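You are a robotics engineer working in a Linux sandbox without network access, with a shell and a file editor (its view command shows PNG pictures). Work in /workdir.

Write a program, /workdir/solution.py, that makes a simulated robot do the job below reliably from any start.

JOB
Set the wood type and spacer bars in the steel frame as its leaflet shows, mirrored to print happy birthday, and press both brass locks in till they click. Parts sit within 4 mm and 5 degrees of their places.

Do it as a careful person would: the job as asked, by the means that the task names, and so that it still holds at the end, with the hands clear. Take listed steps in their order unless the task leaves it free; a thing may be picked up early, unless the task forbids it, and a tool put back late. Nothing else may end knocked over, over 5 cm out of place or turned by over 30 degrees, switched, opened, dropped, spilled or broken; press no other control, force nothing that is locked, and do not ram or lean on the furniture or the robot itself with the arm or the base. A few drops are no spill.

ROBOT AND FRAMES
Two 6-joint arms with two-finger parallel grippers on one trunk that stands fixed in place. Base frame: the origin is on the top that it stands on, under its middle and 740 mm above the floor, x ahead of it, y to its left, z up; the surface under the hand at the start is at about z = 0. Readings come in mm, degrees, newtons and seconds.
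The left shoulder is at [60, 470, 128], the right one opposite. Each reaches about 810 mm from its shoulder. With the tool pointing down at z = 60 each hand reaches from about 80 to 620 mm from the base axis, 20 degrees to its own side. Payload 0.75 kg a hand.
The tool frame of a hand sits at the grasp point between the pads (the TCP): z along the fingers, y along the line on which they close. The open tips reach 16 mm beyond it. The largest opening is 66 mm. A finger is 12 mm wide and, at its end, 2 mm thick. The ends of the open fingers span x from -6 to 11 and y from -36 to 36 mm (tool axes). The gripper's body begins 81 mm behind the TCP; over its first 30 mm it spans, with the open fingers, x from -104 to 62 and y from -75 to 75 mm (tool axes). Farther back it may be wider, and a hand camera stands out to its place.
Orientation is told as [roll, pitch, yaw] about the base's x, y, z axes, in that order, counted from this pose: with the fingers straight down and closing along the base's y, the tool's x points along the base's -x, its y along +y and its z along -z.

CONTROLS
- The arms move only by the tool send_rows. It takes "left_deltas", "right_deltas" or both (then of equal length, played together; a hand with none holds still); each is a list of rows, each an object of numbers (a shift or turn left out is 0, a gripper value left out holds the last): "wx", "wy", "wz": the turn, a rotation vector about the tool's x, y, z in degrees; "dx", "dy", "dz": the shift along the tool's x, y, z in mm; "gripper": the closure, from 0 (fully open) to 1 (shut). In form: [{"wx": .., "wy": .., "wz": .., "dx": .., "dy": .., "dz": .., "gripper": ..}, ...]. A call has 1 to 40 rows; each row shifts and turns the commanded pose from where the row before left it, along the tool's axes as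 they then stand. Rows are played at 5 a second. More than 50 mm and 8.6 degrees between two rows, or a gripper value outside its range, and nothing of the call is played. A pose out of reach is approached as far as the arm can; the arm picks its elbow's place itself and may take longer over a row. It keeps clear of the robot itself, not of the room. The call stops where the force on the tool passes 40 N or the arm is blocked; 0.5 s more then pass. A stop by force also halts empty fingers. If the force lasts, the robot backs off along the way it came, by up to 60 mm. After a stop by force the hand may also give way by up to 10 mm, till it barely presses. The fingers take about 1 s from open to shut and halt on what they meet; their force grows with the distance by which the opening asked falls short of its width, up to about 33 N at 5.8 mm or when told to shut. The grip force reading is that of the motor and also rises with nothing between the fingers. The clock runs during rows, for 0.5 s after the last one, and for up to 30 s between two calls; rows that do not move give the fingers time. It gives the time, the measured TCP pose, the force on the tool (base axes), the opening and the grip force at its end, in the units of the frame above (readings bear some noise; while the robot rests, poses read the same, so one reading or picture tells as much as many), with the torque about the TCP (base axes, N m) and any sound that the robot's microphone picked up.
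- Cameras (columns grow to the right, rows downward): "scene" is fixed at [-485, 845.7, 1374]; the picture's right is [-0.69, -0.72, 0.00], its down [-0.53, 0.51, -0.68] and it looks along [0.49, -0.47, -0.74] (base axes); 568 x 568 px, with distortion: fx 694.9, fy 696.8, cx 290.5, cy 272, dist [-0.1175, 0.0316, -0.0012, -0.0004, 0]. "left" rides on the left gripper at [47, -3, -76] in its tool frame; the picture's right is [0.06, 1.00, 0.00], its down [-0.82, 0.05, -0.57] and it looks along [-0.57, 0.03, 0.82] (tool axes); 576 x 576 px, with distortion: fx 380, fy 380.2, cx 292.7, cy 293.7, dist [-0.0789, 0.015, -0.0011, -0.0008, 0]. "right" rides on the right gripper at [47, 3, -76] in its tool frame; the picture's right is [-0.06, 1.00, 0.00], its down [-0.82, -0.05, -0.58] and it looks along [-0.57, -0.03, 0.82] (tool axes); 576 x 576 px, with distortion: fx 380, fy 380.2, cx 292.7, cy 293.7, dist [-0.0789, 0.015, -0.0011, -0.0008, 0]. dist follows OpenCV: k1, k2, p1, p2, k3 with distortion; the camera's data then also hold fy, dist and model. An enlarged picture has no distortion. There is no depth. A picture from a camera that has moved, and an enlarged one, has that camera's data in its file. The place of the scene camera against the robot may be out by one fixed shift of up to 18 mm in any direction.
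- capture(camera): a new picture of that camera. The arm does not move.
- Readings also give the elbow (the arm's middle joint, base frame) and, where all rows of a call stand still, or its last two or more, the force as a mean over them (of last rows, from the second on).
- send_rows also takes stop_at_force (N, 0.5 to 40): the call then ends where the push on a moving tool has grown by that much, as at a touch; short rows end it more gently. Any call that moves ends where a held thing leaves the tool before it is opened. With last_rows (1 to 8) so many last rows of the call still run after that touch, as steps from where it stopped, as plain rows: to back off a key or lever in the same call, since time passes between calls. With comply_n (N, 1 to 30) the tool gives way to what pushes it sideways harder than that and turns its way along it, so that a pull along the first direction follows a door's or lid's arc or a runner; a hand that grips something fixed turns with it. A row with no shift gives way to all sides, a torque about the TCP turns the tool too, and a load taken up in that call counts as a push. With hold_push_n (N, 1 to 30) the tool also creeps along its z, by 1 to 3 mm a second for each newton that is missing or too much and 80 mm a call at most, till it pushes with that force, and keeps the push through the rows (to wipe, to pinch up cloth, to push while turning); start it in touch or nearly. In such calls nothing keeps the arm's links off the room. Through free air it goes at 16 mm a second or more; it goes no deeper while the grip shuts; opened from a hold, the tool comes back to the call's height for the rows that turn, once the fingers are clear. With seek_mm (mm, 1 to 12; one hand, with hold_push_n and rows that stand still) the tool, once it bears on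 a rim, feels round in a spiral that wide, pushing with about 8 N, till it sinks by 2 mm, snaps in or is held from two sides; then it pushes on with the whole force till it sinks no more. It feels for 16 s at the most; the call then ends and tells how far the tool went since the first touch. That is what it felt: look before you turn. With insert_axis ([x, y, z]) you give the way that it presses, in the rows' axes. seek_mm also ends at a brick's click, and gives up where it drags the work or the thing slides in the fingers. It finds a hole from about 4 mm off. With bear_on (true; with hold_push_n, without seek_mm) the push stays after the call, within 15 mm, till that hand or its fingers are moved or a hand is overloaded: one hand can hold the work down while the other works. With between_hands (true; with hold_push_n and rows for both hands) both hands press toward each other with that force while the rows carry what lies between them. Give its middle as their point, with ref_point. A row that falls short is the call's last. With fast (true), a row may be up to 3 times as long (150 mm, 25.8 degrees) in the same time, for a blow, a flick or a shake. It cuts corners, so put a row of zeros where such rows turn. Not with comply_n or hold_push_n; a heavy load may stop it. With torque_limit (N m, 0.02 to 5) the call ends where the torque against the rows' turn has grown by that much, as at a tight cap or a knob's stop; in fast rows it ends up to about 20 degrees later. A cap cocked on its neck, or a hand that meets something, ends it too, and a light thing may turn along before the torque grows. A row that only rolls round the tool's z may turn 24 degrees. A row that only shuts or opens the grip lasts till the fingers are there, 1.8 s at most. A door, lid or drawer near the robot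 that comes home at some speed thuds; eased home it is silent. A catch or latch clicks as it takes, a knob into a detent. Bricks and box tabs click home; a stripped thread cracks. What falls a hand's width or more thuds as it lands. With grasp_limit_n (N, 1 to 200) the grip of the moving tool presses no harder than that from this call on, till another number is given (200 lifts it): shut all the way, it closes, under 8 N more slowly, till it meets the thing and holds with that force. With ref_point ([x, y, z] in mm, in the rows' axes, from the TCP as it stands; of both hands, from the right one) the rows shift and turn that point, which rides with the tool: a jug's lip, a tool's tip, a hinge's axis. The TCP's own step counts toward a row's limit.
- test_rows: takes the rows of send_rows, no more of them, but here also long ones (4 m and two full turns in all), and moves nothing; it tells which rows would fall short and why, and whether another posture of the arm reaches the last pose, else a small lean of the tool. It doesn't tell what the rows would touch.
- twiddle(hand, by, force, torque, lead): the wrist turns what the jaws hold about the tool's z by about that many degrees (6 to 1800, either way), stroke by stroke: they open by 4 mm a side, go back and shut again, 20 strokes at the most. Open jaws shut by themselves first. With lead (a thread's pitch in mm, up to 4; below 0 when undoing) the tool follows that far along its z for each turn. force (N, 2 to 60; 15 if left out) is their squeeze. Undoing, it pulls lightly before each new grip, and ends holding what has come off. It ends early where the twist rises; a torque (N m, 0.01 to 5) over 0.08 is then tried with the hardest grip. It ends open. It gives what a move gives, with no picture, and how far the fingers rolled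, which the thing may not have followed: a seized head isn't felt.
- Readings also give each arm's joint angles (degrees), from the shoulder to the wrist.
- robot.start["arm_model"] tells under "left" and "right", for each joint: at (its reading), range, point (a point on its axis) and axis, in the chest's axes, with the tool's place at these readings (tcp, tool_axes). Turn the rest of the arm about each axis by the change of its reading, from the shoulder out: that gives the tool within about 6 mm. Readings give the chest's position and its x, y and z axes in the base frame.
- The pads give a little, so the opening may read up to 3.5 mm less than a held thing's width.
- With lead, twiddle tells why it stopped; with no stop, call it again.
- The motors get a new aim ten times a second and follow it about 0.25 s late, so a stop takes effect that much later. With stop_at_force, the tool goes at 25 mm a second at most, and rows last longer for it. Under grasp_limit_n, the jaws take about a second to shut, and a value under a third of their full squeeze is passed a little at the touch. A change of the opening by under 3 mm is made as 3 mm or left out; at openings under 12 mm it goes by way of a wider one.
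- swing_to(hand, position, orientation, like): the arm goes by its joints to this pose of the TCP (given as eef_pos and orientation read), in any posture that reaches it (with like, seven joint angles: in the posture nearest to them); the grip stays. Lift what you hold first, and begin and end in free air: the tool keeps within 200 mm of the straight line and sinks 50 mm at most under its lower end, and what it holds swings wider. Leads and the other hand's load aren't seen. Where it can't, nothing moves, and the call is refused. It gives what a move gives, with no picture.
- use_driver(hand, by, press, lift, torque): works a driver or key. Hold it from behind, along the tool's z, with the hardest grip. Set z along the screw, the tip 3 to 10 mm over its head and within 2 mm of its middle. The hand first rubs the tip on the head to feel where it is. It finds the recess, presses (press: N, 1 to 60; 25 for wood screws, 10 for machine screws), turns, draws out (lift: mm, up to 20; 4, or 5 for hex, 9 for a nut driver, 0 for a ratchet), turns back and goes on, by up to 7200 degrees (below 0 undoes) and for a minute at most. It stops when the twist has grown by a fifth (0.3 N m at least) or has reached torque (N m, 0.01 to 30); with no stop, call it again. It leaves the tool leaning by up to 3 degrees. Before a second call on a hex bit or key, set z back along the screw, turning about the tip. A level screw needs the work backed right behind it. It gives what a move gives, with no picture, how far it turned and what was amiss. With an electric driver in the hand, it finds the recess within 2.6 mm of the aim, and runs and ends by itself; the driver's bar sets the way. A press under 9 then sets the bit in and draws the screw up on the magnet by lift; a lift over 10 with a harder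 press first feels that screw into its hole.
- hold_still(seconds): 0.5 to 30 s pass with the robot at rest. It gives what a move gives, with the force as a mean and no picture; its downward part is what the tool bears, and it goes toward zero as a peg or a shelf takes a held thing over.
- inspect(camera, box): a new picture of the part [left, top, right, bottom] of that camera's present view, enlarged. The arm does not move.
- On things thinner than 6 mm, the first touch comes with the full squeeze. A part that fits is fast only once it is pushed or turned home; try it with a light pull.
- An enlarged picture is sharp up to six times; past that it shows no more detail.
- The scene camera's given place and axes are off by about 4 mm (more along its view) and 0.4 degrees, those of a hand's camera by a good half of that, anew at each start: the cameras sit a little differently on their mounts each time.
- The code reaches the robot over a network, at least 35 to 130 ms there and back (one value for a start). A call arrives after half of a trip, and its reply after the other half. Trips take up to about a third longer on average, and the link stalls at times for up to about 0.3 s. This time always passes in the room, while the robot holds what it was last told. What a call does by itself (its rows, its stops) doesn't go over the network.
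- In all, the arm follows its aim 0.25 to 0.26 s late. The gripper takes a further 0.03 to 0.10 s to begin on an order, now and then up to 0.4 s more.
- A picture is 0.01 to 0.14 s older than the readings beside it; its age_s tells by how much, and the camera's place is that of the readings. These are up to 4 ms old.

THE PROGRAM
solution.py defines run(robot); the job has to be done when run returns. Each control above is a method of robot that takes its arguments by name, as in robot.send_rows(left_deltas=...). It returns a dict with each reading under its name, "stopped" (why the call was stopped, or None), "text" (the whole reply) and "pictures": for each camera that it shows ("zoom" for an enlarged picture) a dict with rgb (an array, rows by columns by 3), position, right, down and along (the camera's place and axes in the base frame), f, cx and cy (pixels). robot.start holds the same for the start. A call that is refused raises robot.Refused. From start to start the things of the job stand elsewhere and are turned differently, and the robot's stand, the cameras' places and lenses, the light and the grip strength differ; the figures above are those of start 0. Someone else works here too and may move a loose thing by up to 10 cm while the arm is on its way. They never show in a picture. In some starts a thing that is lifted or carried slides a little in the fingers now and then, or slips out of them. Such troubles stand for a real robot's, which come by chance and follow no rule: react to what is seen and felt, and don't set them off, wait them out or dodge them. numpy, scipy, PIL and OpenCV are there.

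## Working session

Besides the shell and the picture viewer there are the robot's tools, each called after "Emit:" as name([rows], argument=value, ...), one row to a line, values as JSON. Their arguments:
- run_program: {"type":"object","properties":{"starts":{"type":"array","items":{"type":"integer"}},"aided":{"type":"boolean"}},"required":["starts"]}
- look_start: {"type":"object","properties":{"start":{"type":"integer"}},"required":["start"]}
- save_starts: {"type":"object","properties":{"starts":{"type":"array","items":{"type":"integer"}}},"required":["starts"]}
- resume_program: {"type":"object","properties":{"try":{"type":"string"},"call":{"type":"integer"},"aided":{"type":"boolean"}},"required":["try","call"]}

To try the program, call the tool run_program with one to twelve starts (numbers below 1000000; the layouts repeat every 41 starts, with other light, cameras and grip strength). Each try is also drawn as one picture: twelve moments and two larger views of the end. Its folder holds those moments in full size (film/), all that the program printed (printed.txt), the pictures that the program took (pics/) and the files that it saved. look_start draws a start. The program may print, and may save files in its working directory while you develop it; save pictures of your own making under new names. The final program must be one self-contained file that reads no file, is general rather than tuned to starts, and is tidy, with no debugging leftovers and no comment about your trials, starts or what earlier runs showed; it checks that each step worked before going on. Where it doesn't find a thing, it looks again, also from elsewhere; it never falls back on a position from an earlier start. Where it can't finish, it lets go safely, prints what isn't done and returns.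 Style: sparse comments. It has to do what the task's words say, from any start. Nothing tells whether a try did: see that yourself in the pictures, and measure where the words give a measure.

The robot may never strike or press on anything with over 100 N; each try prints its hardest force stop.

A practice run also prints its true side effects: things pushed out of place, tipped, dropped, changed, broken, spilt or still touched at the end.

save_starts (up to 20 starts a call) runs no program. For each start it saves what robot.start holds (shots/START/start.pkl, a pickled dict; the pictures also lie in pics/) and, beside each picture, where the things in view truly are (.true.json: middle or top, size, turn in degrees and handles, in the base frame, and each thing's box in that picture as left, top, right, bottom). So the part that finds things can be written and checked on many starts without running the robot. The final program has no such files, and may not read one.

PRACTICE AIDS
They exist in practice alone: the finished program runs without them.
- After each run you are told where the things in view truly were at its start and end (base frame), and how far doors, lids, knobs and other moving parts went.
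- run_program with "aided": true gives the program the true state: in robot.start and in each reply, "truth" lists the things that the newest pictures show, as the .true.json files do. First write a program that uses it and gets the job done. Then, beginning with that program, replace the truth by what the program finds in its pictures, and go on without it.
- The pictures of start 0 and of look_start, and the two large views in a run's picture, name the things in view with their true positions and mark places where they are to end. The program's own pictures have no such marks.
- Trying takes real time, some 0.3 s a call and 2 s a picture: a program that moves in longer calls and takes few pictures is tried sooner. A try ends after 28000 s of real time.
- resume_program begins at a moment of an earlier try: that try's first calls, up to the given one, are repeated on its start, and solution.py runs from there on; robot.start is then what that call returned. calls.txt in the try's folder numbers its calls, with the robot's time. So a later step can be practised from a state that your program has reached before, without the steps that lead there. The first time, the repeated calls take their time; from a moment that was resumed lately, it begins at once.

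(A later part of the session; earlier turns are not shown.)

```bash
cd /workdir/w; cat src/c_wfind.py src/d_arm.py
```

```text
RESTS = dict(up=EYE, side=Rx(90), other_side=Rx(-90), end=Ry(90), other_end=Ry(-90), down=Rx(180))
YAWS = np.array([pose(Rz(a)) for a in range(0, 360, 12)])


class Thing:
    def __init__(self, part, T, score=0.0, slot=None):
        self.part, self.T, self.score, self.slot = part, T, score, slot
        self.lead, self.quality, self.whole, self.close, self.tries = 0.0, 0.0, 1.0, False, 0

    @property
    def p(self):
        return self.T[:3, 3]

    @property
    def box(self):
        return self.T @ self.part.bulk[0], self.part.bulk[1]

    @property
    def upright(self):
        return self.T[2, 2] > 0.75

    @property
    def strength(self):
        return self.score / dict(block=125, lock=170, bar=450)[self.part.kind]

    @property
    def sure(self):
        return self.strength > 1 and self.lead > 20 and self.whole > 0.9

    def overlaps(self, other):
        mine, its = (apply(t.T, 0.5 * t.part.rim[0] * (1, 1.8 if t.part.kind == "bar" else 1, 1)) for t in (self, other))
        return min(distance(mine, other.box).min(), distance(its, self.box).min()) < 0

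    def like(self, other):
        """Whether the two would be handled alike."""
        same_way = angle(self.T[:3, 2], other.T[:3, 2]) < 40 or self.part.kind == "bar"
        if not (self.upright or other.upright):
            return same_way and self.part.kind == other.part.kind
        turned = self.T[:3, 0] @ other.T[:3, 0]
        return same_way and self.part is other.part and (abs(turned) if self.part.twofold else turned) > 0.8


def step(x, low, high):
    return np.clip((x - low) / (high - low), 0, 1)


class Finder(Plan):
    """Finds parts in a view by trying their edges, ink and colours at all likely poses."""

    def __init__(self, view, centre, reach, rests_at):
        super().__init__(view, centre, SLAB + 14, reach, 1.0)
        self.rests_at = rests_at
        L = cv2.GaussianBlur(np.log(self.warp(view.rgb).astype(np.float32) + 10), (0, 0), 0.8)
        red, yellow = L[..., 0] - L[..., 1], 2.2 * L[..., 1] - L[..., 2] - 1.2 * L[..., 0]
        usual = np.median(yellow[self.free > 0]) if self.free.any() else 0.0
        yellow = yellow - usual
        grey = L[..., :2].mean(2)
        dark = np.tanh(cv2.morphologyEx(grey, cv2.MORPH_BLACKHAT, np.ones((11, 11), np.uint8)) / 0.3)
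        brass = step(yellow, 0.3, 0.55)
        glare = step(L[..., 1], 5.45, 5.53)
        ruddy = cv2.morphologyEx((red - 0.8 * yellow) * self.free, cv2.MORPH_TOPHAT, np.ones((35, 35), np.uint8))
        self.orange = step(ruddy, 0.1, 0.22) * step(L[..., 0], 4.2, 4.6) * step(-yellow, -0.06, 0) * self.free
        dull = 1 - step(L[..., 0], 3.6, 4.3)
        wood = 0.6 * step(yellow, 0, 0.12) - 0.2 - 0.8 * dark - brass - self.orange - dull
        colours = [wood, 2 * dark - 0.7, 1.2 * brass + 0.4 * glare * (1 - brass) - 0.4 - dull, 1.2 * self.orange - 0.6]
        busy = [cv2.blur(cv2.blur(np.maximum(m - 0.25, 0), (37, 37)), (21, 21)) for m in self.maps]
        self.busy = np.max([np.sqrt(np.abs(busy[k] * busy[k + 4])) for k in range(4)], 0) * self.free
        self.maps = (np.array([m - 0.3 for m in self.maps] + colours) * self.free).astype(np.float32)

    def probes(self, part, T):
        """For poses T of a part: where to look in which map, and with what weight."""
        R, p = T[:, :3, :3].transpose(0, 2, 1), T[:, None, :3, 3]
        eye = (self.view.eye - p) @ T[:, :3, :3]
        P, D = part.rim
        seen = ((np.abs(P) > part.half - 0.01) & (np.sign(P) * eye > np.abs(P))).any(2)
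        uv, k = self.edges(P @ R + p, D @ R)
        length = np.sqrt(1 - (unit(eye - P) * D).sum(2) ** 2) * 8 * part.half.sum() / len(P)
        S = part.spots
        area = np.maximum((unit(eye - S[:, :3]) * S[:, 3:6]).sum(2), 0) * S[:, 6] * 0.2
        kind = np.broadcast_to(S[:, 7].astype(int), area.shape)
        return np.hstack([uv, self.flat(S[:, :3] @ R + p)]), np.hstack([k, kind]), np.hstack([seen * length, area])

    def scan(self, part, T, reach, stride):
        """The best level shift of each pose, with its score."""
        uv, k, w = self.probes(part, T)
        order = np.argsort(w == 0, axis=1, kind="stable")[:, :(w > 0).sum(1).max()]
        pick = np.arange(len(T))[:, None], order
        uv, k, w = np.round(uv[pick]).astype(int) - reach, k[pick], w[pick].astype(np.float32)
        w *= ((uv >= 0) & (uv < self.size - 2 * reach)).all(2)
        uv = np.clip(uv, 0, self.size - 2 * reach - 1)
        windows = sliding_window_view(self.maps, (2 * reach + 1,) * 2, (1, 2))[..., ::stride, ::stride]
        n = windows.shape[-1]
        score = (w[:, None] @ windows[k, uv[..., 1], uv[..., 0]].reshape(*k.shape, -1))[:, 0]
        best, T = score.argmax(1), T.copy()
        T[:, :2, 3] += np.column_stack([best % n, best // n]) * stride - reach
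        return score.max(1), T

    def likeness(self, part, T):
        """How well a part's face shows its letter or its ribs."""
        facing = unit(self.view.eye - apply(T, (0, 0, part.half[2]))) @ T[:3, 2]
        if part.kind == "bar" or facing < 0.2:
            return 0
        if part.kind == "block":
            (match,), (seen,) = self.view.letter_match(part, T[None])
            return 150 * facing * seen * (match - 0.6) * (seen >= 0.3)
        u = np.arange(-17.5, 17.5, 0.5)
        P = apply(T, grid((-2.5, 0, 2.5), u, part.half[2:]))
        seen = self.view.sees(P).mean()
        line = sample(self.view.log, self.view.project(P)[None])[0, :, 1].reshape(3, -1).mean(0)
        line = line - np.polyval(np.polyfit(u, line, 3), u)
        ribs = abs(line @ np.exp(2j * np.pi * u / 5)) / len(u) / (line.std() + 0.02)
        return 200 * min(2 * facing, 1) * seen * (ribs - 0.22) * (seen >= 0.3)

    def settle(self, part, T, others, loose):
        """Fits a part to the edges and scores it."""
        A = np.kron(np.eye(2), T[:3, :3].T)
        cov = A @ doubt(3, 3, 1.5 + loose / 3, loose, loose, 5) @ A.T
        k = self.view.f / norm(self.view.eye - T[:3, 3])
        fit = self.view.fit(part, T, cov, (1.5 * k, k, max(1, 0.6 * k), max(0.8, 0.4 * k)), others)
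        uv, k, w = self.probes(part, fit.T[None])
        colour = [sample(self.maps[c], uv[:, k[0] == c])[0] @ w[0, k[0] == c] for c in set(k[0]) if c >= WOOD]
        body = fit.seen[:part.body].sum()
        edges = (fit.match[:body] - 0.35).sum() * 8 * part.half.sum() / part.body + (fit.match[body:] - 0.35).sum()
        off = untwist(inv(T) @ fit.T)
        thing = Thing(part, fit.T, edges + sum(colour) + self.likeness(part, fit.T) - off @ inv(cov) @ off)
        thing.quality = fit.quality
        thing.whole = self.view.sees(apply(fit.T, part.P[:part.body])).mean()
        return thing

    def identify(self, uv, any_rest=False, others=()):
        """The best explanation of what lies near a point of the plan."""
        xy = self.origin + uv
        tries = []
        for lean, ground, loose in self.rests_at(xy):
            for part in PARTS.values():
                if part.kind == "bar":
                    continue
                rests = ["up"]
                if part.kind == "lock":
                    rests += ["end", "side"] if any_rest else ["end"]
                elif part.name in ("I", "H", "flower") and loose < 2:
                    rests += ["side", "end", "down"] if any_rest else ["side"]
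                elif any_rest and loose < 2:
                    rests += ["side", "other_side"]
                T = np.vstack([shift(*xy, ground + part.drop(RESTS[rest])) @ pose(lean)
                               @ YAWS[:15 if part.twofold and rest in ("up", "down") or part.kind == "lock" else 30] @ pose(RESTS[rest])
                               for rest in rests])
                score, T = self.scan(part, T, 14, 2)
                tries += [(score[i], part, T[i], loose) for i in np.argsort(-score)[:4]]
        tries.sort(key=lambda t: -t[0])
        if tries[0][0] < 25:
            return None
        closer = []
        for _, part, T, loose in tries[:24]:
            turns = np.array([pose(Rz(a) @ T[:3, :3], T[:3, 3]) for a in (-6, -3, 0, 3, 6)])
            score, turns = self.scan(part, turns, 3, 1)
            closer.append((score.max(), part, turns[score.argmax()], loose))
        closer.sort(key=lambda t: -t[0])
        things = [self.settle(part, T, others, loose) for _, part, T, loose in closer[:7]]
        return self.best(things + [self.turned_over(t) for t in things if t.part.kind == "lock"])

    def turned_over(self, thing):
        other = copy.copy(thing)
        other.T = thing.T @ pose(Ry(180))
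        other.score += self.likeness(thing.part, other.T) - self.likeness(thing.part, thing.T)
        return other

    @staticmethod
    def best(things):
        best = max(things, key=lambda t: t.score)
        best.lead = best.score - max([t.score for t in things if not best.like(t)] + [0.6 * best.score])
        return best

    def bars(self, others=()):
        bar, out = PARTS["bar"], []
        n, labels = cv2.connectedComponents(cv2.morphologyEx((self.orange > 0.5).astype(np.uint8), cv2.MORPH_OPEN, np.ones((5, 5))))
        for label in range(1, n):
            uv = np.argwhere(labels == label)[:, ::-1]
            if len(uv) < 700:
                continue
            axis = np.linalg.eigh(np.cov(uv.T))[1][:, 1]
            mid = self.origin + uv.mean(0)
            if any(distance(np.r_[mid, t.p[2]], t.box) < 5 for t in out):
                continue
            tries = []
            for ground in {g for _, g, loose in self.rests_at(mid) if loose < 2}:
                yaw = np.degrees(np.arctan2(-axis[0], axis[1]))
                T = [pose(Rz(yaw + a), (*mid, ground + bar.half[2])) @ shift(y=s)
                     for a in (-6, -3, 0, 3, 6) for s in range(-66, 67, 12)]
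                score, T = self.scan(bar, np.array(T), 6, 2)
                thing = self.settle(bar, T[score.argmax()], others, 3.0)
                tries.append(thing)
            out.append(self.best(tries))
        return [t for t in out if t.score > 200 and t.quality > 0.5]

    def fallen(self, part, uv, drop):
        """The best pose of a part that came to rest anyhow near a point of the plan; drop sets poses down on the ground."""
        if part.kind == "bar":
            T = [pose(Rz(a) @ Rx(b) @ Ry(c)) @ shift(y=d) for a, b, c, d in grid(range(0, 180, 4), (-7, 0, 7), (-25, 0, 25), range(-72, 73, 24))]
        else:
            leans = [EYE] + [turn(a * Rz(d)[:, 0]) for a in (20, 38) for d in range(0, 360, 45)]
            T = [pose(lean @ Rz(a) @ rest) for lean in leans for a in range(0, 360, 15) for rest in RESTS.values()]
        T = shift(*self.origin + uv, self.z) @ np.array(T)
        nods = np.array([pose(turn(a)) for a in np.vstack([[0, 0, 0], EYE, -EYE]) * (2.5 if part.kind == "bar" else 7)])
        for reach, stride, keep in ((14, 2, 60), (4, 1, 30), (3, 1, 12)):
            score, T = map(np.concatenate, zip(*[self.scan(part, drop(T[i:i + 200]), reach, stride) for i in range(0, len(T), 200)]))
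            best = T[np.argsort(-score - 8 * (np.abs(T[:, 2, :3]).max(1) > 0.997))[:keep]]
            T = (best[:, None] @ nods).reshape(-1, 4, 4)
        return max((self.settle(part, T, (), 4.0) for T in drop(best)), key=lambda t: t.score)

    def confirm(self, thing, others=()):
        """A known thing, fitted anew."""
        T = np.array([pose(Rz(a) @ thing.T[:3, :3], thing.p) for a in (-3, 0, 3)])
        score, T = self.scan(thing.part, T, 6, 1)
        return self.settle(thing.part, T[score.argmax()], others, 1.5)

    def outline(self, box):
        hull = cv2.convexHull(np.round(self.flat(corners(box))).astype(np.int32))
        return cv2.fillConvexPoly(np.zeros((self.size,) * 2, np.uint8), hull, 1)

    def erase(self, thing):
        mask = self.outline(thing.box)
        self.maps[:, cv2.erode(mask, np.ones((5, 5))) > 0] = -0.1
        self.busy[cv2.dilate(mask, np.ones((17, 17))) > 0] = 0

    def everything(self, any_rest=False, seeds=()):
        found = self.bars()
        for thing in found:
            self.erase(thing)
        seeds = [np.round(p[:2] - self.origin).astype(int) for p in seeds]
        while seeds or self.busy.max() > 0.022:
            uv = seeds.pop() if seeds else np.array(np.unravel_index(self.busy.argmax(), self.busy.shape)[::-1])
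            thing = self.identify(uv, any_rest)
            cv2.circle(self.busy, uv.tolist(), 18, 0, -1)
            if thing and thing.score > 25 and not thing.sure and np.abs(thing.p[:2] - self.origin - uv).max() > 10:
                again = self.identify(np.round(thing.p[:2] - self.origin), any_rest)
                thing = again if again and again.score > thing.score else thing
            if thing and thing.score > 40:
                found.append(thing)
                self.erase(thing)
        return found


UPPER, FORE, HAND, BEND = 305.85, 300.0, 199.75, 11.23
LIMITS = np.array([[-120, 76.5], [-104, 70], [2, 178], [-175, 175], [-105, 126], [-175, 175.0]])
EASY = np.array([[-113, 75], [-97, 65], [28, 158], [-110, 110], [12, 121], [-168, 168.0]])


def adjoint(T):
    """Carries a small shift and turn (mm, degrees) out of T's axes."""
    R, p = T[:3, :3], T[:3, 3]
    A = np.zeros((6, 6))
    A[:3, :3] = A[3:, 3:] = R
    A[:3, 3:] = np.radians(np.cross(p, R.T).T)
    return A


class Model:
    """An arm's kinematics, and how its true place differs from its readings, learnt from pictures of the frame."""

    SPREAD = np.array([15, 2, 2, 4, 3, 4] + [100, 100, 3] + [0.3, 0.3, 0.3] + [0.4, 0.4, 0.4])
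    NOISE = doubt(0.6, 0.6, 0.6, 0.15, 0.15, 0.15)

    def __init__(self, side):
        self.side = s = side
        self.shoulder = np.array([60, 470 * s, 128.0])
        axes = [[0.0598 * s, -0.8166, -0.5742], [0.9982, 0.0489 * s, 0.0344 * s], [0, -0.5752, 0.818]]
        self.mount = pose(Rotation.from_matrix(axes).as_matrix(), (47, -3 * s, -76))
        self.x, self.cov = np.zeros(len(self.SPREAD)), np.diag(self.SPREAD ** 2)
        self.sightings = []

    def chain(self, q):
        A = Rz(-self.side * q[0])
        B = A @ Ry(q[1] + q[2])
        C = B @ Rz(-self.side * q[3])
        R = C @ Ry(q[4]) @ Rz(-self.side * q[5])
        elbow = self.shoulder + UPPER * (A @ Ry(q[1] + BEND))[:, 2]
        wrist = elbow + FORE * B[:, 2]
        axes = np.array([-self.side * A[:, 2], A[:, 1], A[:, 1], -self.side * B[:, 2], C[:, 1], -self.side * R[:, 2]])
        return pose(R, wrist + HAND * R[:, 2]), axes, np.array([self.shoulder] * 2 + [elbow] + [wrist] * 3)

    def forward(self, q):
        return self.chain(q)[0]

    def inverse(self, T):
        R, s = T[:3, :3], self.side
        w = T[:3, 3] - HAND * R[:, 2] - self.shoulder
        c = (w @ w - UPPER ** 2 - FORE ** 2) / (2 * UPPER * FORE)
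        if abs(c) > 1:
            return None
        e = np.arccos(c)
        q0 = -s * np.degrees(np.arctan2(w[1], w[0]))
        q1 = np.degrees(np.arctan2(np.hypot(w[0], w[1]), w[2]) - np.arctan2(FORE * np.sin(e), UPPER + FORE * c)) - BEND
        q2 = np.degrees(e) + BEND
        M = (Rz(-s * q0) @ Ry(q1 + q2)).T @ R
        wrist = -s * np.arctan2(M[1, 2], M[0, 2]), np.arccos(np.clip(M[2, 2], -1, 1)), -s * np.arctan2(M[2, 1], -M[2, 0])
        return np.r_[q0, q1, q2, np.degrees(wrist)]

    def loads(self, q):
        """How far each joint's outer mass hangs off its axis."""
        T, axes, points = self.chain(q)
        lever = np.cross(T[:3, 3] - 100 * T[:3, 2] - points, (0, 0, -1))
        out = np.zeros((6, 3))
        out[[1, 2, 3, 4], [0, 1, 2, 2]] = ((lever * axes).sum(1) / (0.1, 400, 300, 100, 100, 100))[1:5]
        return out

    def tool(self, q):
        return shift(*self.x[6:9]) @ self.forward(q + self.x[:6] + self.loads(q) @ self.x[12:])

    def joints(self, T):
        """The joint readings at which the tool truly stands at T."""
        q = self.inverse(shift(*-self.x[6:9]) @ T)
        return None if q is None else q - self.x[:6] - self.loads(q - self.x[:6]) @ self.x[12:]

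    def camera(self, q):
        """The camera's pose, and how it moves (in its own axes) with each learnt value."""
        load = self.loads(q)
        T, axes, points = self.chain(q + self.x[:6] + load @ self.x[12:])
        C = T @ self.mount @ pose(turn(self.x[9:12]))
        R, J = C[:3, :3], np.zeros((6, len(self.x)))
        J[:3, :6], J[3:, :6] = np.radians(np.cross(axes, C[:3, 3] - points) @ R).T, (axes @ R).T
        J[:3, 6:9], J[3:, 9:12], J[:, 12:] = R.T, EYE, J[:, :6] @ load
        return shift(*self.x[6:9]) @ C, J

    def camera_doubt(self, q):
        J = self.camera(q)[1]
        return J @ self.cov @ J.T + self.NOISE

    def learn(self, q, C, info):
        """Takes in that the camera stood at C, as sure as info says."""
        self.sightings.append((q, C, inv(inv(info + 1e-6 * np.eye(6)) + self.NOISE)))
        self.solve(3)

    def solve(self, rounds):
        for _ in range(rounds):
            A, b = np.diag(self.SPREAD ** -2.0), -self.x / self.SPREAD ** 2
            for i, (q, C, weight) in enumerate(self.sightings):
                model, J = self.camera(q)
                r = untwist(inv(model) @ C)
                if len(self.sightings) > 4:
                    weight = weight / (1 + r @ weight @ r / 30)
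                A, b = A + J.T @ weight @ J, b + J.T @ weight @ r
            self.cov = inv(A)
            self.x = self.x + self.cov @ b


BODY = np.vstack([
    grid(np.linspace(-40, 62, 7), np.linspace(-75, 75, 9), (-81,)), grid((-40, 10, 62), (-75, 0, 75), (-115,)),
    grid((-60, -80, -104), np.linspace(-45, 45, 5), (-88,)), grid((-104,), (-45, 0, 45), (-135,)),
    grid((40, 55), (-20, 0, 20), (-74,)), grid((-45, 45), (-45, 45), (-160, -200, -235))])
FINGER = np.array([(x, y, 16 - d) for d in (0, 4, 9, 15, 22, 30, 40, 52, 66, 82) for y in (0.04 * d, 1.5 + 0.32 * d)
                   for x in np.linspace(-1.5 - 0.17 * d, 8.6 + 0.24 * d, 3)])


def fingers(opening):
    one = FINGER + (0, opening / 2, 0)
    return np.vstack([one, one * (1, -1, 1)])


class Arm(Model):
    """Moves an arm. Weight and friction leave each joint short of its aim, so aims lead by that much."""

    PLAY = np.array([0.32, 0.7, 0.42, 0.13, 0.08, 0.28])
    SAG = np.array([0.97, 0.6, 0.48])

    def __init__(self, robot, name):
        super().__init__(1 if name == "left" else -1)
        self.robot, self.name = robot, name
        self.read(robot.start)
        self.goal, self.aim, self.adrift = self.q, self.aim_for(self.q), False
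        self.held, self.lost, self.clicks = None, None, 0

    @property
    def T(self):
        return self.tool(self.q)

    def read(self, reply):
        R = Rotation.from_euler("xyz", reply[self.name + "_orientation"], degrees=True).as_matrix()
        self.q = self.inverse(pose(R @ DOWN, reply[self.name + "_eef_pos"]))
        if self.q is None:
            self.q = np.delete(np.array(reply[self.name + "_joint angles"], float), 2)
        self.opening = reply[self.name + "_opening"]
        self.reply = reply

    def reaches(self, T, ease=0):
        """The joints for a pose if it lies within the arm's easy range, by ease degrees."""
        q = self.joints(T)
        spare = ease * np.array([0.25, 0.5, 1, 1, 1, 1])
        return q if q is not None and (q > EASY[:, 0] + spare).all() and (q < EASY[:, 1] - spare).all() else None

    def cramped(self, q):
        p = self.forward(q)[:3, 3]
        return p[0] < 190 or norm(p[:2] - self.shoulder[:2]) < 215 or q[2] > 138

    def objection(self, qs):
        """Why the robot, which keeps clear of itself, would cut a path short, if it would."""
        if not any(self.cramped(q) for q in qs):
            return None
        text = self.robot.test_rows(**{self.name + "_deltas": self.rows(qs)})["text"]
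        return text if "fall short" in text else None

    def aim_for(self, q):
        return self.forward(q - self.loads(q) @ self.SAG)

    def rows(self, qs):
        aim, rows = self.aim, []
        for q in qs:
            T = self.aim_for(q)
            rows.append(dict(zip(("dx", "dy", "dz", "wx", "wy", "wz"), untwist(inv(aim) @ T).round(5).tolist())))
            aim = T
        return rows

    def send(self, rows, **options):
        try:
            self.read(self.robot.send_rows(**{self.name + "_deltas": rows}, **options))
        except self.robot.Refused as reason:
            raise Mishap(f"a move was refused: {reason}")
        self.clicks += any(sound in str(self.reply.get("heard")) for sound in ("snap", "click"))
        if self.reply["stopped"]:
            self.goal, self.aim, self.adrift = self.q, self.aim_for(self.q), True
        if self.held and self.opening < self.held.width - 6:
            self.lost, self.held = Thing(self.held.part, self.T @ inv(self.held.G)), None
            raise Mishap(f"the {self.lost.part.name} slipped out of the hand")
        if self.reply["stopped"]:
            raise Mishap("the arm was stopped")

    def follow(self, qs, openings=(), touching=False, **options):
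        """Plays joint waypoints, and openings given with the numbers of their rows."""
        aims, lead, last = [], np.zeros(6), self.goal
        for q in qs:
            lead = np.clip(lead + (q - last) / 0.03, -1, 1)
            aims.append(q + self.PLAY * lead)
            last = q
        rows = self.rows(aims + [aims[-1], aims[-1], last])
        for i, opening in openings:
            rows[i]["gripper"] = float(np.clip(1 - opening / 66, 0, 1))
        for i in range(0, len(rows), 40):
            self.send(rows[i:i + 40], **options)
        self.goal, self.aim = last, self.aim_for(last)
        off = self.T[:3, 3] - self.tool(last)[:3, 3]
        held_up = 5 < norm(off) < 25 and off[2] > -0.4 * norm(off) and not options.get("fast")
        if not touching and not held_up:
            trust = 1.0 if self.adrift or np.abs(last - self.q).max() > 0.9 else 0.3
            self.goal, self.aim, self.adrift = self.q, self.aim_for(last + trust * (self.q - last)), False

    def swings(self, qs):
        """Waypoints along a path that is straight in the joints, eased at both ends."""
        qs = np.array([self.goal, *qs])
        fine = np.vstack([qs[:1]] + [np.linspace(a, b, 9)[1:] for a, b in zip(qs, qs[1:])])
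        poses = [self.forward(q) for q in fine]
        steps = np.array([untwist(inv(a) @ b) for a, b in zip(poses, poses[1:])])
        time = np.r_[0, np.cumsum(np.abs(np.column_stack([norm(steps[:, :3], axis=1), steps[:, 3:]]) / (38, 7, 7, 14)).max(1) + 1e-6)]
        n = int(time[-1]) + 4
        speed = np.minimum(np.minimum(np.arange(n) + 0.7, n - np.arange(n) - 0.6) / 2.2, 1)
        ticks = np.cumsum(speed) / speed.sum() * time[-1]
        return list(np.column_stack([np.interp(ticks, time, joint) for joint in fine.T]))

    def glide(self, path, pace=8, **options):
        """Goes along straight lines through true poses, pace mm a row. A number in the path is an opening to take there."""
        qs, openings, last = [], [], self.tool(self.goal)
        for T in path:
            if np.isscalar(T):
                qs += [qs[-1]] * 3 if qs else [self.goal]
                openings.append((len(qs) - 1, T))
                qs.append(qs[-1])
                continue
            d = untwist(inv(last) @ T)
            n = int(max(norm(d[:3]), 3 * norm(d[3:])) / pace) + 1
            qs += [self.joints(last @ twist(d * (i + 1) / n)) for i in range(n)]
            last = T
        if any(q is None or (q < LIMITS[:, 0]).any() or (q > LIMITS[:, 1]).any() for q in qs):
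            raise Mishap("a straight move is out of reach")
        self.follow(qs, openings, **options)

    def settle(self, path, within=2.0):
        """Goes along a path in free air, and corrects what friction has left."""
        for _ in range(4):
            self.glide(path, 10)
            path = path[-1:]
            off = untwist(inv(path[0]) @ self.T)
            if norm(off[:3]) < within and norm(off[3:]) < 0.6 * within:
                break
        if norm(off[:3]) > 5:
            raise Mishap("something is in the hand's way")

    def view(self):
        view = View(self.robot.capture(camera=self.name)["pictures"][self.name], self.camera(self.q)[0])
        view.tool = view.T @ inv(self.mount)
        for P in finger_points(self.opening, 1.0):
            view.cover(view.free, apply(view.tool, P))
        return view


def find_fingers(view, arm):
    """How far the fingers appear from where the camera's mount puts them."""
    view, shape, cov = view.unmasked(), finger_shape(arm.opening), doubt(3, 3, 3, 0.02, 0.02, 0.02)
    fits = [view.fit(shape, view.tool @ shift(x, y), cov, (6, 4, 2.5, 1.5, 1), mean=view.tool) for x, y in grid((-2, 0, 2), (-2, 0, 2))]
    return (inv(view.tool) @ max(fits, key=lambda f: f.quality).T)[:3, 3]
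```

```bash
cd /workdir/w; cat src/e_bench.py
```

```text
def octagon(x, y, apothem, top):
    return [(pose(Rz(a), (x, y, top / 2)), np.array([apothem, 0.415 * apothem, top / 2])) for a in (0, 45, 90, 135)]


ROBOT = octagon(0, 0, 55, 25) + octagon(0, 0, 30, 600)
for y in (-470, 470):
    ROBOT += octagon(60, y, 98, 14) + octagon(60, y, 68, 190)
TABLE = span(-400, 1200, -900, 900, -100, 0)


class Obstacles:
    def __init__(self, boxes):
        T = np.array([b[0] for b in boxes])
        self.R, self.p, self.half = T[:, :3, :3], T[:, :3, 3], np.array([b[1] for b in boxes])

    def gaps(self, P, among=slice(None)):
        d = np.abs((P - self.p[among, None]) @ self.R[among]) - self.half[among, None]
        return norm(np.maximum(d, 0), axis=2) + np.minimum(d.max(2), 0)

    def clearance(self, P):
        mid = P.mean(0)
        near = self.gaps(mid[None])[:, 0] < norm(P - mid, axis=1).max() + 30
        return self.gaps(P, near).min() if near.any() else 30.0

    def room(self, T, opening, spare=5):
        """How clear a hand is of everything; its body keeps some more distance than its fingers."""
        return min(self.clearance(apply(T, fingers(opening))), self.clearance(apply(T, BODY)) - spare)


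class Bench:
    """What is known of the work place, and the ways to look at it and to move about in it."""

    def __init__(self, robot):
        self.robot = robot
        self.arms = [Arm(robot, "left"), Arm(robot, "right")]
        self.frame, self.slab = None, None
        self.things, self.placed = [], []
        self.active = None

    def leaflet(self):
        x0, x1, y0, y1 = self.slab if self.slab else (0, 480, -50, 50)
        return moved(pose(Ry(15), (x1 - 2, (y0 + y1) / 2, 0)), [span(0, 120, -217, 217, 0, 340)])

    def set_parts(self):
        return [Thing(t.part, self.frame @ t.T).box for t in self.placed]

    def obstacles(self, without=None):
        boxes = [TABLE, *ROBOT, *self.leaflet(), *[t.box for t in self.things if t is not without]]
        if self.slab:
            boxes += [span(*self.slab, 0, SLAB), *moved(self.frame, FRAME.solids), *self.set_parts()]
        else:
            boxes += [span(0, 700, -600, 600, 0, 35)]
        return Obstacles(boxes)

    def rests_at(self, xy):
        """How a part may rest at a place: its lean, the ground's height, and how unsure that lean is."""
        x0, x1, y0, y1 = self.slab
        out = np.array([x0 - xy[0], xy[0] - x1, y0 - xy[1], xy[1] - y1])
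        rests = [(EYE, SLAB, 1.0)] * int(out.max() < 14) + [(EYE, 0.0, 1.0)] * int(out.max() > 0)
        if out.max() < 28:
            rests += [((Ry(-22), Ry(22), Rx(22), Rx(-22))[k], 5.5, 5.0) for k in np.flatnonzero(out > -12)]
        return rests

    def use(self, arm):
        """Clears the middle of the other arm."""
        if self.active is not arm:
            self.active = other = self.arms[arm.side > 0]
            self.travel(other, pose(DOWN, (250, other.side * 340, 230)))
            self.active = arm

    def routes(self, arm, T, opening):
        """Lists of joint waypoints from here to T that keep the hand and its load clear."""
        goal = arm.reaches(T)
        if goal is None:
            return
        obstacles, here = self.obstacles(), arm.tool(arm.goal)
        load = apply(inv(arm.held.G), arm.held.part.rim[0]) if arm.held else np.zeros((1, 3))

        def room(q):
            T = arm.tool(q)
            return min(obstacles.room(T, max(opening, arm.opening)), obstacles.clearance(apply(T, load)))

        def lifted(T, z, reach=None):
            p = T[:3, 3] if reach is None else arm.shoulder + reach * unit((T[:3, 3] - arm.shoulder) * (1, 1, 0))
            return arm.reaches(pose(T[:3, :3], (*p[:2], max(z, T[2, 3]))))

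        hubs = [arm.reaches(pose(Rz(arm.side * a) @ DOWN, (300, arm.side * 230, z))) for z in (120, 190) for a in (0, -90, 90)]
        ways = [[]] + [[lifted(here, z), lifted(T, z)] for z in (100, 140, 200)]
        ways += [[lifted(here, z), lifted(here, z, 330), *via, lifted(T, z, 330), lifted(T, z)]
                 for via in [[]] + [[hub] for hub in hubs] for z in (110, 190)]
        first, last, tight = room(arm.goal), room(goal), []
        for way in ways:
            qs = [arm.goal] + [q for q in way if q is not None] + [goal]
            path = np.vstack([np.linspace(a, b, int(np.abs(b - a) @ (0.5, 0.5, 0.4, 0.2, 0.2, 0.1)) + 2) for a, b in zip(qs, qs[1:])])
            gone = np.minimum(first - 1 + 0.8 * np.abs(path - path[0]).sum(1), last - 1 + 0.8 * np.abs(path - goal).sum(1))
            worst = min(room(q) - min(18, need) for q, need in zip(path, gone))
            if worst >= 0:
                yield arm.swings(qs[1:])
            elif worst > -13:
                tight.append((-worst, qs[1:]))
        for _, qs in sorted(tight, key=lambda t: t[0]):
            yield arm.swings(qs)

    def route(self, arm, T, opening, onward=()):
        """The first route that the robot accepts, as well as the poses to be taken after it."""
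        for qs in itertools.islice(self.routes(arm, T, opening), 8):
            objection = arm.objection(qs[::len(qs) // 30 + 1] + qs[-1:] + [arm.joints(T) for T in onward])
            if objection is None:
                return qs
            if "no clear posture" in objection:
                break
        return None

    def travel(self, arm, T, opening=None):
        self.use(arm)
        qs = self.route(arm, T, opening or 0)
        if qs is None:
            raise Mishap("no clear way for the arm")
        arm.follow(qs, [] if opening is None else [(0, opening)], fast=True)
        if norm(arm.T[:3, 3] - T[:3, 3]) > 20:
            raise Mishap("the arm did not get through")

    def outlooks(self, arm, point, far, toward=EYE[2]):
        """Hand poses from which the camera sees a point from about the given side, best first."""
        ray = arm.mount[:3, :3] @ unit(np.array([0, -0.28, 1]))
        found = []
        for yaw, tilt in itertools.product(range(0, 360, 15), range(-30, 31, 10)):
            R = Rz(yaw) @ Ry(tilt) @ DOWN
            T = pose(R, point - R @ (far * ray + arm.mount[:3, 3]))
            q = arm.reaches(T, 4)
            if q is not None and abs(q[3]) < 80:
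                found.append((angle(-R @ ray, toward) + 0.03 * np.abs(q - arm.q).sum(), T))
        obstacles = self.obstacles()
        return ((cost, T) for cost, T in sorted(found, key=lambda f: f[0]) if obstacles.room(T, 66) > 15)

    def look(self, arm, point, far, toward=EYE[2]):
        for _, T in itertools.islice(self.outlooks(arm, point, far, toward), 0, 60, 3):
            try:
                self.travel(arm, T, None if arm.held else 66)
                return arm.view()
            except Mishap:
                if arm.lost:
                    raise
        return None

    def nearest_arm(self, p):
        return self.arms[int(p[1] < 0)]

    def calibrate(self, arm):
        """Learns from several pictures of the frame where the hand and its camera truly are."""
        s = arm.side
        guesses = [(300, 0), (320, 110 * s), (320, -90 * s), (220, 0), (400, 0)]
        for guess in ([] if self.frame is None else [self.frame[:2, 3]]) + guesses:
            view = self.look(arm, np.array([guess[0], guess[1] + 30 * s, 20]), 310)
            fit = view and search_frame(view, guess)
            if fit and fit.quality > 0.5 and len(fit.match) > 130:
                break
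        else:
            raise Failure("the steel frame is not to be seen")
        if self.frame is None:
            self.frame = level(fit.T, SLAB)
        tips = []
        for step in ((0, 60, 130, -90, 0), (0, 40, 120, 0, 0), (0, 30, 120, 90, 25), (0, -20, 95, 90, 25), None):
            if fit.quality > 0.5:
                A = adjoint(inv(fit.T) @ view.T)
                tips.append(find_fingers(view, arm))
                arm.learn(arm.q, self.frame @ inv(fit.T) @ view.T, A.T @ fit.info @ A / 10)
            if step is None:
                break
            x, y, z, yaw, tilt = step
            T = self.frame @ pose(Rz(s * yaw) @ Ry(tilt) @ DOWN, (x, s * y, z))
            self.travel(arm, next(M @ T for M in (shift(y=s * d) for d in range(0, 200, 20)) if arm.reaches(M @ T, 5) is not None))
            view = arm.view()
            fit = max(search_frame(view, self.frame[:2, 3], 40), track(view, FRAME, self.frame, doubt(9, 9, 9, 3, 3, 3), spread=3.0),
                      key=lambda f: f.match.sum())
        if len(tips) < 4:
            raise Failure("the frame's pictures disagree")
        arm.mount = shift(*-np.median(tips, 0)) @ arm.mount
        arm.solve(3)

    def align(self):
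        """Turns and shifts all that was learnt so that the two shoulders stand where they truly do."""
        left, right = feet = [arm.shoulder + arm.x[6:9] * (1, 1, 0) for arm in self.arms]
        yaw = np.degrees(np.arctan2(*(left - right)[:2]))
        M = shift(*(self.arms[0].shoulder + self.arms[1].shoulder) / 2) @ pose(Rz(yaw)) @ shift(*-(left + right) / 2)
        self.frame = M @ self.frame
        for arm, foot in zip(self.arms, feet):
            arm.x[0] -= arm.side * yaw
            arm.x[6:8] = (apply(M, foot) - arm.shoulder)[:2]

    def measure_slab(self, views):
        """The slab's sides are where grey turns to the table's colour."""
        centre, reach, mm = self.frame[:2, 3], 560, 2.0
        sums, counts = 0, 0
        for view in views:
            plan = Plan(view, centre, SLAB, reach, mm)
            red = plan.warp(view.log[..., 0] - view.log[..., 1])
            xy = np.dstack(np.meshgrid(*[np.arange(plan.size) * mm] * 2)) + plan.origin
            good = cv2.erode(plan.free, np.ones((7, 7))) * (norm(xy - view.eye[:2], axis=2) < 260)
            slopes = np.array([cv2.Sobel(red, -1, 1, 0, ksize=5), cv2.Sobel(red, -1, 0, 1, ksize=5)])
            sums, counts = sums + np.tanh(slopes / 4) * good, counts + good
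        slopes, offsets = sums / np.maximum(counts, 1), np.arange(plan.size) * mm - reach
        sides = []
        for axis, (least, across) in enumerate(((95, 380), (200, 120))):
            band = np.abs(offsets) < across
            profile = slopes[0][band].sum(0) if axis == 0 else slopes[1][:, band].sum(1)
            sides += [centre[axis] + offsets[(s * profile * (s * offsets > least) * (s * offsets < 2.6 * least)).argmax()] for s in (-1, 1)]
        self.slab = tuple(sides)

    def notice(self, view, centre, reach, target=None):
        """Brings the list of loose things up to date from a picture."""
        for box in [*ROBOT, *self.leaflet(), *moved(self.frame, [span(-82, 82, -98, 98, 0, RIM)]), *self.set_parts()]:
            view.cover(view.free, corners(box))
        finder = Finder(view, centre, reach, self.rests_at)
        kept = []
        for thing in self.things:
            P = apply(thing.T, thing.part.rim[0])
            others = [t.box for t in self.things if t is not thing]
            inside = (np.abs(finder.flat(P) - finder.size / 2) < finder.size / 2 - 8).all(1)
            shown = (view.sees(P) & inside & ~hidden(P, view.eye, others)).mean()
            if thing is target or shown > 0.6 and not thing.sure:
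                if shown < 0.8:
                    kept.append(thing)
                continue
            if shown > 0.8 and finder.confirm(thing, others).score < 0.4 * min(thing.score, 150):
                continue
            kept.append(thing)
            if thing.sure:
                finder.erase(thing)
        weak = [t for t in self.things if t not in kept and not t.sure and t is not target]
        seeds = [target.p] if target and target.part.kind != "bar" else []
        found = [t for t in finder.everything(target is not None, seeds) if -30 < t.p[0] < 640 and abs(t.p[1]) < 580
                 and norm((t.p - self.nearest_arm(t.p).shoulder)[:2]) > 115]
        for thing in found:
            ray = view.eye - thing.p
            sunk = min(ground for _, ground, _ in self.rests_at(thing.p)) - corners(thing.box)[:, 2].min() - 0.7
            thing.T = shift(*ray / ray[2] * np.clip(sunk, 0, 3)) @ thing.T
            thing.close = norm(ray) < 210 and thing.whole > 0.9
        if target in kept and any(t.overlaps(target) and t.whole > 0.6 and t.score > 0.5 * target.score for t in found):
            kept.remove(target)
        self.things = []
        rivals = kept + found + [t for t in weak if t.score > 80 and any(t.overlaps(f) for f in found)]
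        for thing in sorted(rivals, key=lambda t: -t.strength * (2 if t.close and t in found else 1)):
            if not any(thing.overlaps(t) for t in self.things):
                self.things.append(thing)
        return [t for t in found if t in self.things]

    def survey_views(self, arm, turn=0):
        spots = ((470, 90), (470, 310), (310, 390), (140, 320), (100, 150), (290, 200))
        toward = unit(np.array([np.cos(2.1 * turn), np.sin(2.1 * turn), 3])) if turn else EYE[2]
        for x, y in spots:
            view = self.look(arm, np.array([x, arm.side * y, 20.0]), 300, toward)
            if view:
                yield view

    def explore(self):
        for arm in self.arms:
            self.calibrate(arm)
        self.align()
        views = [view for arm in self.arms[::-1] for view in self.survey_views(arm)]
        self.measure_slab(views)
        for view in views:
            self.notice(view, view.eye, 250)
```

```bash
cd /workdir/w; cat src/f_fetch.py; cat ed.py
```

```text
def above(T, height):
    return shift(z=height) @ T


def pad_at(R, point):
    """The tool pose with axes R that has the middle of its pads' ends at a point."""
    return pose(R, point) @ shift(-3.8, 0, -11)


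def leaning(side, tilt):
    """Tool axes that close along x and lean to the arm's own side, with the camera looking down."""
    return Rz(90 * side) @ Ry(tilt) @ DOWN


def inset(part, R, height):
    """How far toward +y the pads have to lie so that no finger juts out over the block set before."""
    edges = np.array([(x, 0, 16 - d) for d in range(25) for x in (-1.5 - 0.17 * d, 8.6 + 0.24 * d)])
    P = apply(pad_at(R, (0, 0, height)), edges)
    return max(0, 2 - part.half[1] - P[P[:, 2] < part.half[2] + 0.5, 1].min())


def strain(arm, q, T):
    """How awkward a posture is: twisted, stretched out, or close to the arm's own foot."""
    near = 205 - norm((T[:3, 3] - 100 * T[:3, 2] - arm.shoulder)[:2])
    return abs(q[3]) / 25 + abs(q[5]) / 100 + max(0, 42 - q[2], q[2] - 142) / 2 + max(0, near) / 3 - arm.side * T[1, 3] / 40


class Grasp:
    def __init__(self, arm, thing, T, G, opening):
        self.arm, self.thing, self.part, self.G, self.opening, self.rest = arm, thing, thing.part, G, opening, None
        self.T, self.tries = T @ G, 0
        self.width = 2 * np.abs(G[:3, 1]) @ thing.part.half


class Fetcher(Bench):
    """Gets a part into a hand the way it has to be held, setting it down and turning it first where needed."""

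    def __init__(self, robot):
        super().__init__(robot)
        self.tried = []

    def opening_for(self, arm, T, width, obstacles, least, ease=0):
        if arm.reaches(T, ease) is None or arm.reaches(above(T, 60), ease) is None:
            return None
        for gap in (16, 11, 7):
            opening = min(width + gap, 66)
            if all(obstacles.room(above(T, z), opening) > least for z in (0, 14, 35)):
                return opening
        return None

    def direct_grasps(self, thing, place, obstacles, least, ease=0):
        """Grasps with which a part can be set in its place."""
        part, options = thing.part, []
        for arm, flip, tilt in itertools.product(self.arms, (0, 180)[:1 + part.twofold], (25, 18, 32, 10)):
            R, top = leaning(arm.side, tilt), part.half[2]
            if part.kind == "bar":
                pads = [(abs(y - 36) / 4, (0, arm.side * y, top - 3)) for y in (36, 48, 24)]
            elif part.kind == "lock":
                pads = [(0, (0, 0, top - 3))]
            else:
                pads = [(3 * k + 0.8 * inset(part, R, z), (0, inset(part, R, z), z)) for k, z in enumerate((top - 4.5, top - 2.5))]
            for cost, pad in pads:
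                T, G = thing.T @ pose(Rz(flip)), pad_at(R, pad)
                q = arm.reaches(T @ G, ease)
                if q is not None:
                    options.append((cost + abs(tilt - 24) / 4 + strain(arm, q, T @ G) - (arm is self.active), arm, T, G))
        for _, arm, T, G in sorted(options, key=lambda o: o[0]):
            if all(arm.reaches(place @ shift(y=-12 * arm.side, z=z) @ G, 8) is not None for z in (0, 60)):
                opening = self.opening_for(arm, T @ G, 2 * part.half[0], obstacles, least, ease)
                if opening:
                    yield Grasp(arm, thing, T, G, opening)

    def other_grasps(self, thing, obstacles, flips, least, ease=0):
        """Grasps for moving a part, each with the part's axis that is to point up afterwards."""
        part, k = thing.part, np.abs(thing.T[2, :3]).argmax()
        up, options = EYE[k] * np.sign(thing.T[2, k]), []
        height = np.abs(up) @ part.half
        slides = (0, -25, 25, -50, 50) if part.kind == "bar" else (0,)
        skews = (0,) if flips else (0, 13, -13) if part.kind == "bar" else (0, 20, -20)
        for axis, s in itertools.product(range(3), (-1, 1)):
            if axis == k or part.half[axis] > 26:
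                continue
            y = s * EYE[axis]
            x = np.cross(y, -up)
            turns = [(new, tilt) for new, tilts in ((x, (-50, -55, -45)), (-x, (40, 35, 45))) for tilt in tilts if new[2] > up[2]]
            for new, tilt in turns if flips else [(up, t) for t in (0, 15, -15, 30, -30, -45, -55)]:
                for arm, lift, slide, skew in itertools.product(self.arms, (0, 3, 6), slides, skews):
                    pad = up * (max(9.5 - height if flips else height - 6, 0) + lift) + x * slide
                    if pad @ up > height - (1 if flips else -1):
                        continue
                    T = thing.T @ pose(turn(skew * (x if part.kind == "bar" else up)))
                    G = pad_at(np.column_stack([x, y, -up]) @ Ry(tilt), pad)
                    q = arm.reaches(T @ G, ease)
                    if q is not None:
                        cost = 1.5 * lift + abs(slide) / 5 + abs(skew) / 2 + 2 * (axis > 0) + strain(arm, q, T @ G)
                        options.append((cost + (abs(tilt + 5) - 45 if flips else tilt) ** 2 / 150, arm, T, G, new))
        for _, arm, T, G, new in sorted(options, key=lambda o: o[0]):
            across = np.abs((T @ G)[:3, 1] @ thing.T[:3, :3]) @ part.bulk[1]
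            opening = self.opening_for(arm, T @ G, 2 * across, obstacles, least, ease)
            if opening:
                yield Grasp(arm, thing, T, G, opening), new

    def resting_places(self, grasp, up, obstacles):
        """Free places and turns on the slab where a grasp can leave its part with the given axis up."""
        arm, part = grasp.arm, grasp.thing.part
        R = next(R for R in RESTS.values() if (R @ up)[2] > 0.9)
        x0, x1, y0, y1 = self.slab
        spots = grid(np.arange(x0 + 35, x1 - 60, 25), np.arange(y0 + 35, y1 - 30, 25), (SLAB + 45,))
        clutter = Obstacles([t.box for t in self.things if t is not grasp.thing] + moved(self.frame, FRAME.solids))
        free = clutter.gaps(spots - (0, 0, 32)).min(0)
        cost = norm(spots[:, :2] - (290, 170 * arm.side), axis=1) / 6 - np.minimum(free, 75)
        used = []
        for spot in spots[np.argsort(cost)]:
            if len(used) < 10 and all(norm(spot - u) > 55 for u in used):
                used.append(spot)
                poses = [pose(Rz(a) @ R, (*spot[:2], SLAB + part.drop(R))) for a in range(0, 360, 15)]
                joints = [(arm.reaches(T @ grasp.G, 3), T) for T in poses]
                for _, T in sorted([(abs(q[3]) + abs(q[5]) / 5, T) for q, T in joints if q is not None], key=lambda c: c[0]):
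                    if clutter.clearance(apply(T, part.rim[0])) > 15 and self.opening_for(arm, T @ grasp.G, grasp.width, obstacles, 0.8):
                        yield T

    def plan(self, thing, place):
        """The next grasp on a thing's way to its place; one that can't set it there has a place to rest it."""
        obstacles = self.obstacles(thing)
        for least in (0.8, -1.5, -5):
            if thing.upright:
                for grasp in self.direct_grasps(thing, place, obstacles, least):
                    if self.allowed(grasp):
                        return grasp
            for flips in (False,) if thing.upright else (True, False):
                grasps = self.other_grasps(thing, obstacles, flips, least - 0.8 * flips)
                for grasp, up in itertools.islice(filter(lambda g: self.allowed(g[0]), grasps), 5):
                    for T in itertools.islice(self.resting_places(grasp, up, obstacles), 60):
                        if all(self.handy(Thing(thing.part, pose(Rz(a) @ T[:3, :3], T[:3, 3])), place, obstacles) for a in (-6, 6)):
                            grasp.rest = T
                            return grasp
        return None

    def handy(self, thing, place, obstacles):
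        """Whether a thing is easily taken on from where it lies."""
        if thing.upright:
            grasps = self.direct_grasps(thing, place, obstacles, 3, 7)
        else:
            grasps = (grasp for grasp, _ in self.other_grasps(thing, obstacles, True, 0.8, 7))
        return any(not g.arm.cramped(g.arm.joints(g.T)) for g in grasps)

    def allowed(self, grasp):
        """Whether a grasp has not been tried in vain, and keeps clear enough of the robot's own body."""
        arm, T = grasp.arm, grasp.T
        if sum(norm(untwist(inv(old) @ T)) < 14 for old in self.tried) > 1:
            return False
        if not arm.cramped(arm.joints(T)):
            return True
        self.use(arm)
        inward = shift(*5 * unit((arm.shoulder - T[:3, 3]) * (1, 1, 0))) @ T
        return self.route(arm, above(T, 60), 66, [above(T, 30), T, inward]) is not None

    def choose(self, name):
        """The thing to go for next: the part itself, or else whatever may turn out to be it."""
        part = PARTS[name]

        def rank(t):
            if t.part is part and (t.upright or part.kind != "block"):
                return 3 - t.tries + min(t.strength, 1.2) * 1.5 + t.upright / 2 + t.strength / 100
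            if t.part.kind == part.kind == "block" and not t.upright:
                return 2.5 - t.tries - abs(t.part.half[1] - part.half[1]) / 100 + (t.score > 85)
            return -9 if t.close else 1.5 - t.tries - t.sure - t.score / 1000

        best = max(self.things, key=rank, default=None)
        return best if best and rank(best) > 0.5 else None

    def inspect(self, thing, grasp):
        """Looks closely at a thing, and returns what lies there now."""
        view = None
        if thing.upright and grasp and grasp.T[2, 2] < -0.7 and grasp.T[2, 0] > -0.1 and not thing.tries:
            self.travel(grasp.arm, above(grasp.T, 60), 66)
            view = grasp.arm.view()
        else:
            arm = grasp.arm if grasp else self.nearest_arm(thing.p)
            far = 200 if thing.part.kind == "bar" else 160
            toward = EYE[2] + 0.35 * thing.tries * Rz(130 * thing.tries)[:, 0]
            if not thing.upright:
                face = thing.T[:3, 2]
                sides = [toward + 0.75 * s * face for s in (1, -1)]
                toward = min(sides, key=lambda d: next(self.outlooks(arm, thing.p, far, d), (99,))[0] - 4 * d @ face)
            view = self.look(arm, thing.p, far, toward)
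        if view is None:
            thing.tries += 1
            return None
        found = self.notice(view, thing.p, 140 if thing.part.kind == "bar" else 100, thing)
        seen = next((t for t in found if t.overlaps(thing)), None)
        if seen:
            seen.tries, seen.close = thing.tries, True
        elif thing in self.things:
            thing.tries += 1
        else:
            self.search_near(thing.p)
        return seen

    def search_near(self, p):
        view = self.look(self.nearest_arm(p), np.array([p[0], p[1], 20.0]), 290)
        if view:
            self.notice(view, p, 200)

    def pick(self, grasp):
        arm, thing = grasp.arm, grasp.thing
        thing.tries, thing.close = thing.tries + 1, False
        self.tried.append(grasp.T)
        if arm is not self.active or norm(untwist(inv(arm.T) @ above(grasp.T, 60)) / (2, 2, 2, 1, 1, 1)) > 12:
            self.travel(arm, above(grasp.T, 60), grasp.opening)
        arm.settle([above(grasp.T, 45), grasp.opening, above(grasp.T, 17)])
        arm.glide([grasp.T, 0], 6, touching=True)
        if abs(arm.opening - grasp.width + 1) > 4:
            arm.glide([grasp.opening, above(grasp.T, 60)], 12)
            return False
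        self.things.remove(thing)
        arm.held = grasp
        arm.glide([above(grasp.T, 60)], 12)
        return True

    def check_grip(self, arm, view):
        """Fits the held part, which may have slid between the pads. Returns its box."""
        part, A = arm.held.part, np.kron(np.eye(2), arm.held.G[:3, :3])
        cov = A @ doubt(3, 0.7, 3, 1.5, 4, 1.5) @ A.T
        pads = moved(view.tool, [span(-4, 12, s * (arm.opening / 2 + 1), s * (arm.opening / 2 + 9), -30, 16) for s in (-1, 1)])
        bare = view.unmasked()
        fit = track(bare, part, view.tool @ inv(arm.held.G), cov, pads)
        if fit.quality < 0.62:
            slid = [view.tool @ shift(z=11) @ pose(Ry(a), (x, 0, z - 11)) @ inv(arm.held.G)
                    for x, z, a in grid(range(-8, 9, 4), range(-4, 13, 4), range(-24, 25, 8))]
            fits = [bare.fit(part, T, cov, (8, 5, 3, 2, 1.5, 1), pads) for T in slid]
            fit = max([fit] + [f for f in fits if f.quality > fit.quality + 0.1], key=lambda f: f.match.sum())
        if fit.quality > 0.4:
            arm.held.G = inv(fit.T) @ view.tool
        arm.held.quality = fit.quality
        return Thing(part, view.tool @ inv(arm.held.G)).box

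    def let_go(self, arm, gap):
        arm.held, here = None, arm.T
        arm.glide([min(arm.opening + gap, 66), above(here, 24), 66, above(here, 55)], 8)

    def set_down(self, arm, T):
        grasp, part = arm.held, arm.held.part
        self.travel(arm, above(T @ arm.held.G, 40))
        self.check_grip(arm, arm.view())
        arm.settle([above(T @ arm.held.G, 12)], 3)
        arm.glide([above(T @ arm.held.G, -3)], 4, touching=True)
        thing = Thing(part, T, grasp.thing.score)
        self.things.append(thing)
        self.let_go(arm, 12)
        return thing

    def put_aside(self, arm):
        """Leaves the held part on the slab, whichever way up is nearest."""
        grasp, obstacles = arm.held, self.obstacles()
        ups = np.vstack([EYE, -EYE])
        for up in sorted(ups, key=lambda up: up @ grasp.G[:3, 2] - 0.2 * up[2])[:2]:
            for T in self.resting_places(grasp, up, obstacles):
                return self.set_down(arm, T)
        raise Failure(f"there is no place to leave the {grasp.part.name}")

    def fetch(self, name, place):
        """Returns the arm that holds the named part, ready to be set in its place, or None."""
        if self.active.held:
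            return self.active
        searches, staged, self.tried = 0, None, self.tried[-6:]
        for _ in range(30):
            thing, staged = staged or self.choose(name), None
            if thing is None:
                searches += 1
                if searches > 2:
                    break
                for arm in self.arms:
                    for view in self.survey_views(arm, searches):
                        self.notice(view, view.eye, 250)
                continue
            wanted = thing.part.name == name or thing.part.kind == PARTS[name].kind and not thing.upright
            seen = self.inspect(thing, self.plan(thing, place) if wanted else None)
            if seen is None or not (seen.part.name == name or seen.part.kind == PARTS[name].kind and not seen.upright):
                continue
            grasp = self.plan(seen, place) if seen.lead > 6 or seen.tries > 1 else None
            if grasp is None:
                seen.tries += 1
            elif self.pick(grasp):
                if grasp.rest is None:
                    return grasp.arm
                staged = self.set_down(grasp.arm, grasp.rest)
        return None
def sub(f,a,b,n=1):
    f='/workdir/w/'+f;s=open(f).read(); assert s.count(a)==n,(f,a,s.count(a)); open(f,'w').write(s.replace(a,b))
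def between(f,a,b,new):
    f='/workdir/w/'+f;s=open(f).read(); i=s.index(a); j=s.index(b,i) if b else len(s); open(f,'w').write(s[:i]+new+s[j:])
```

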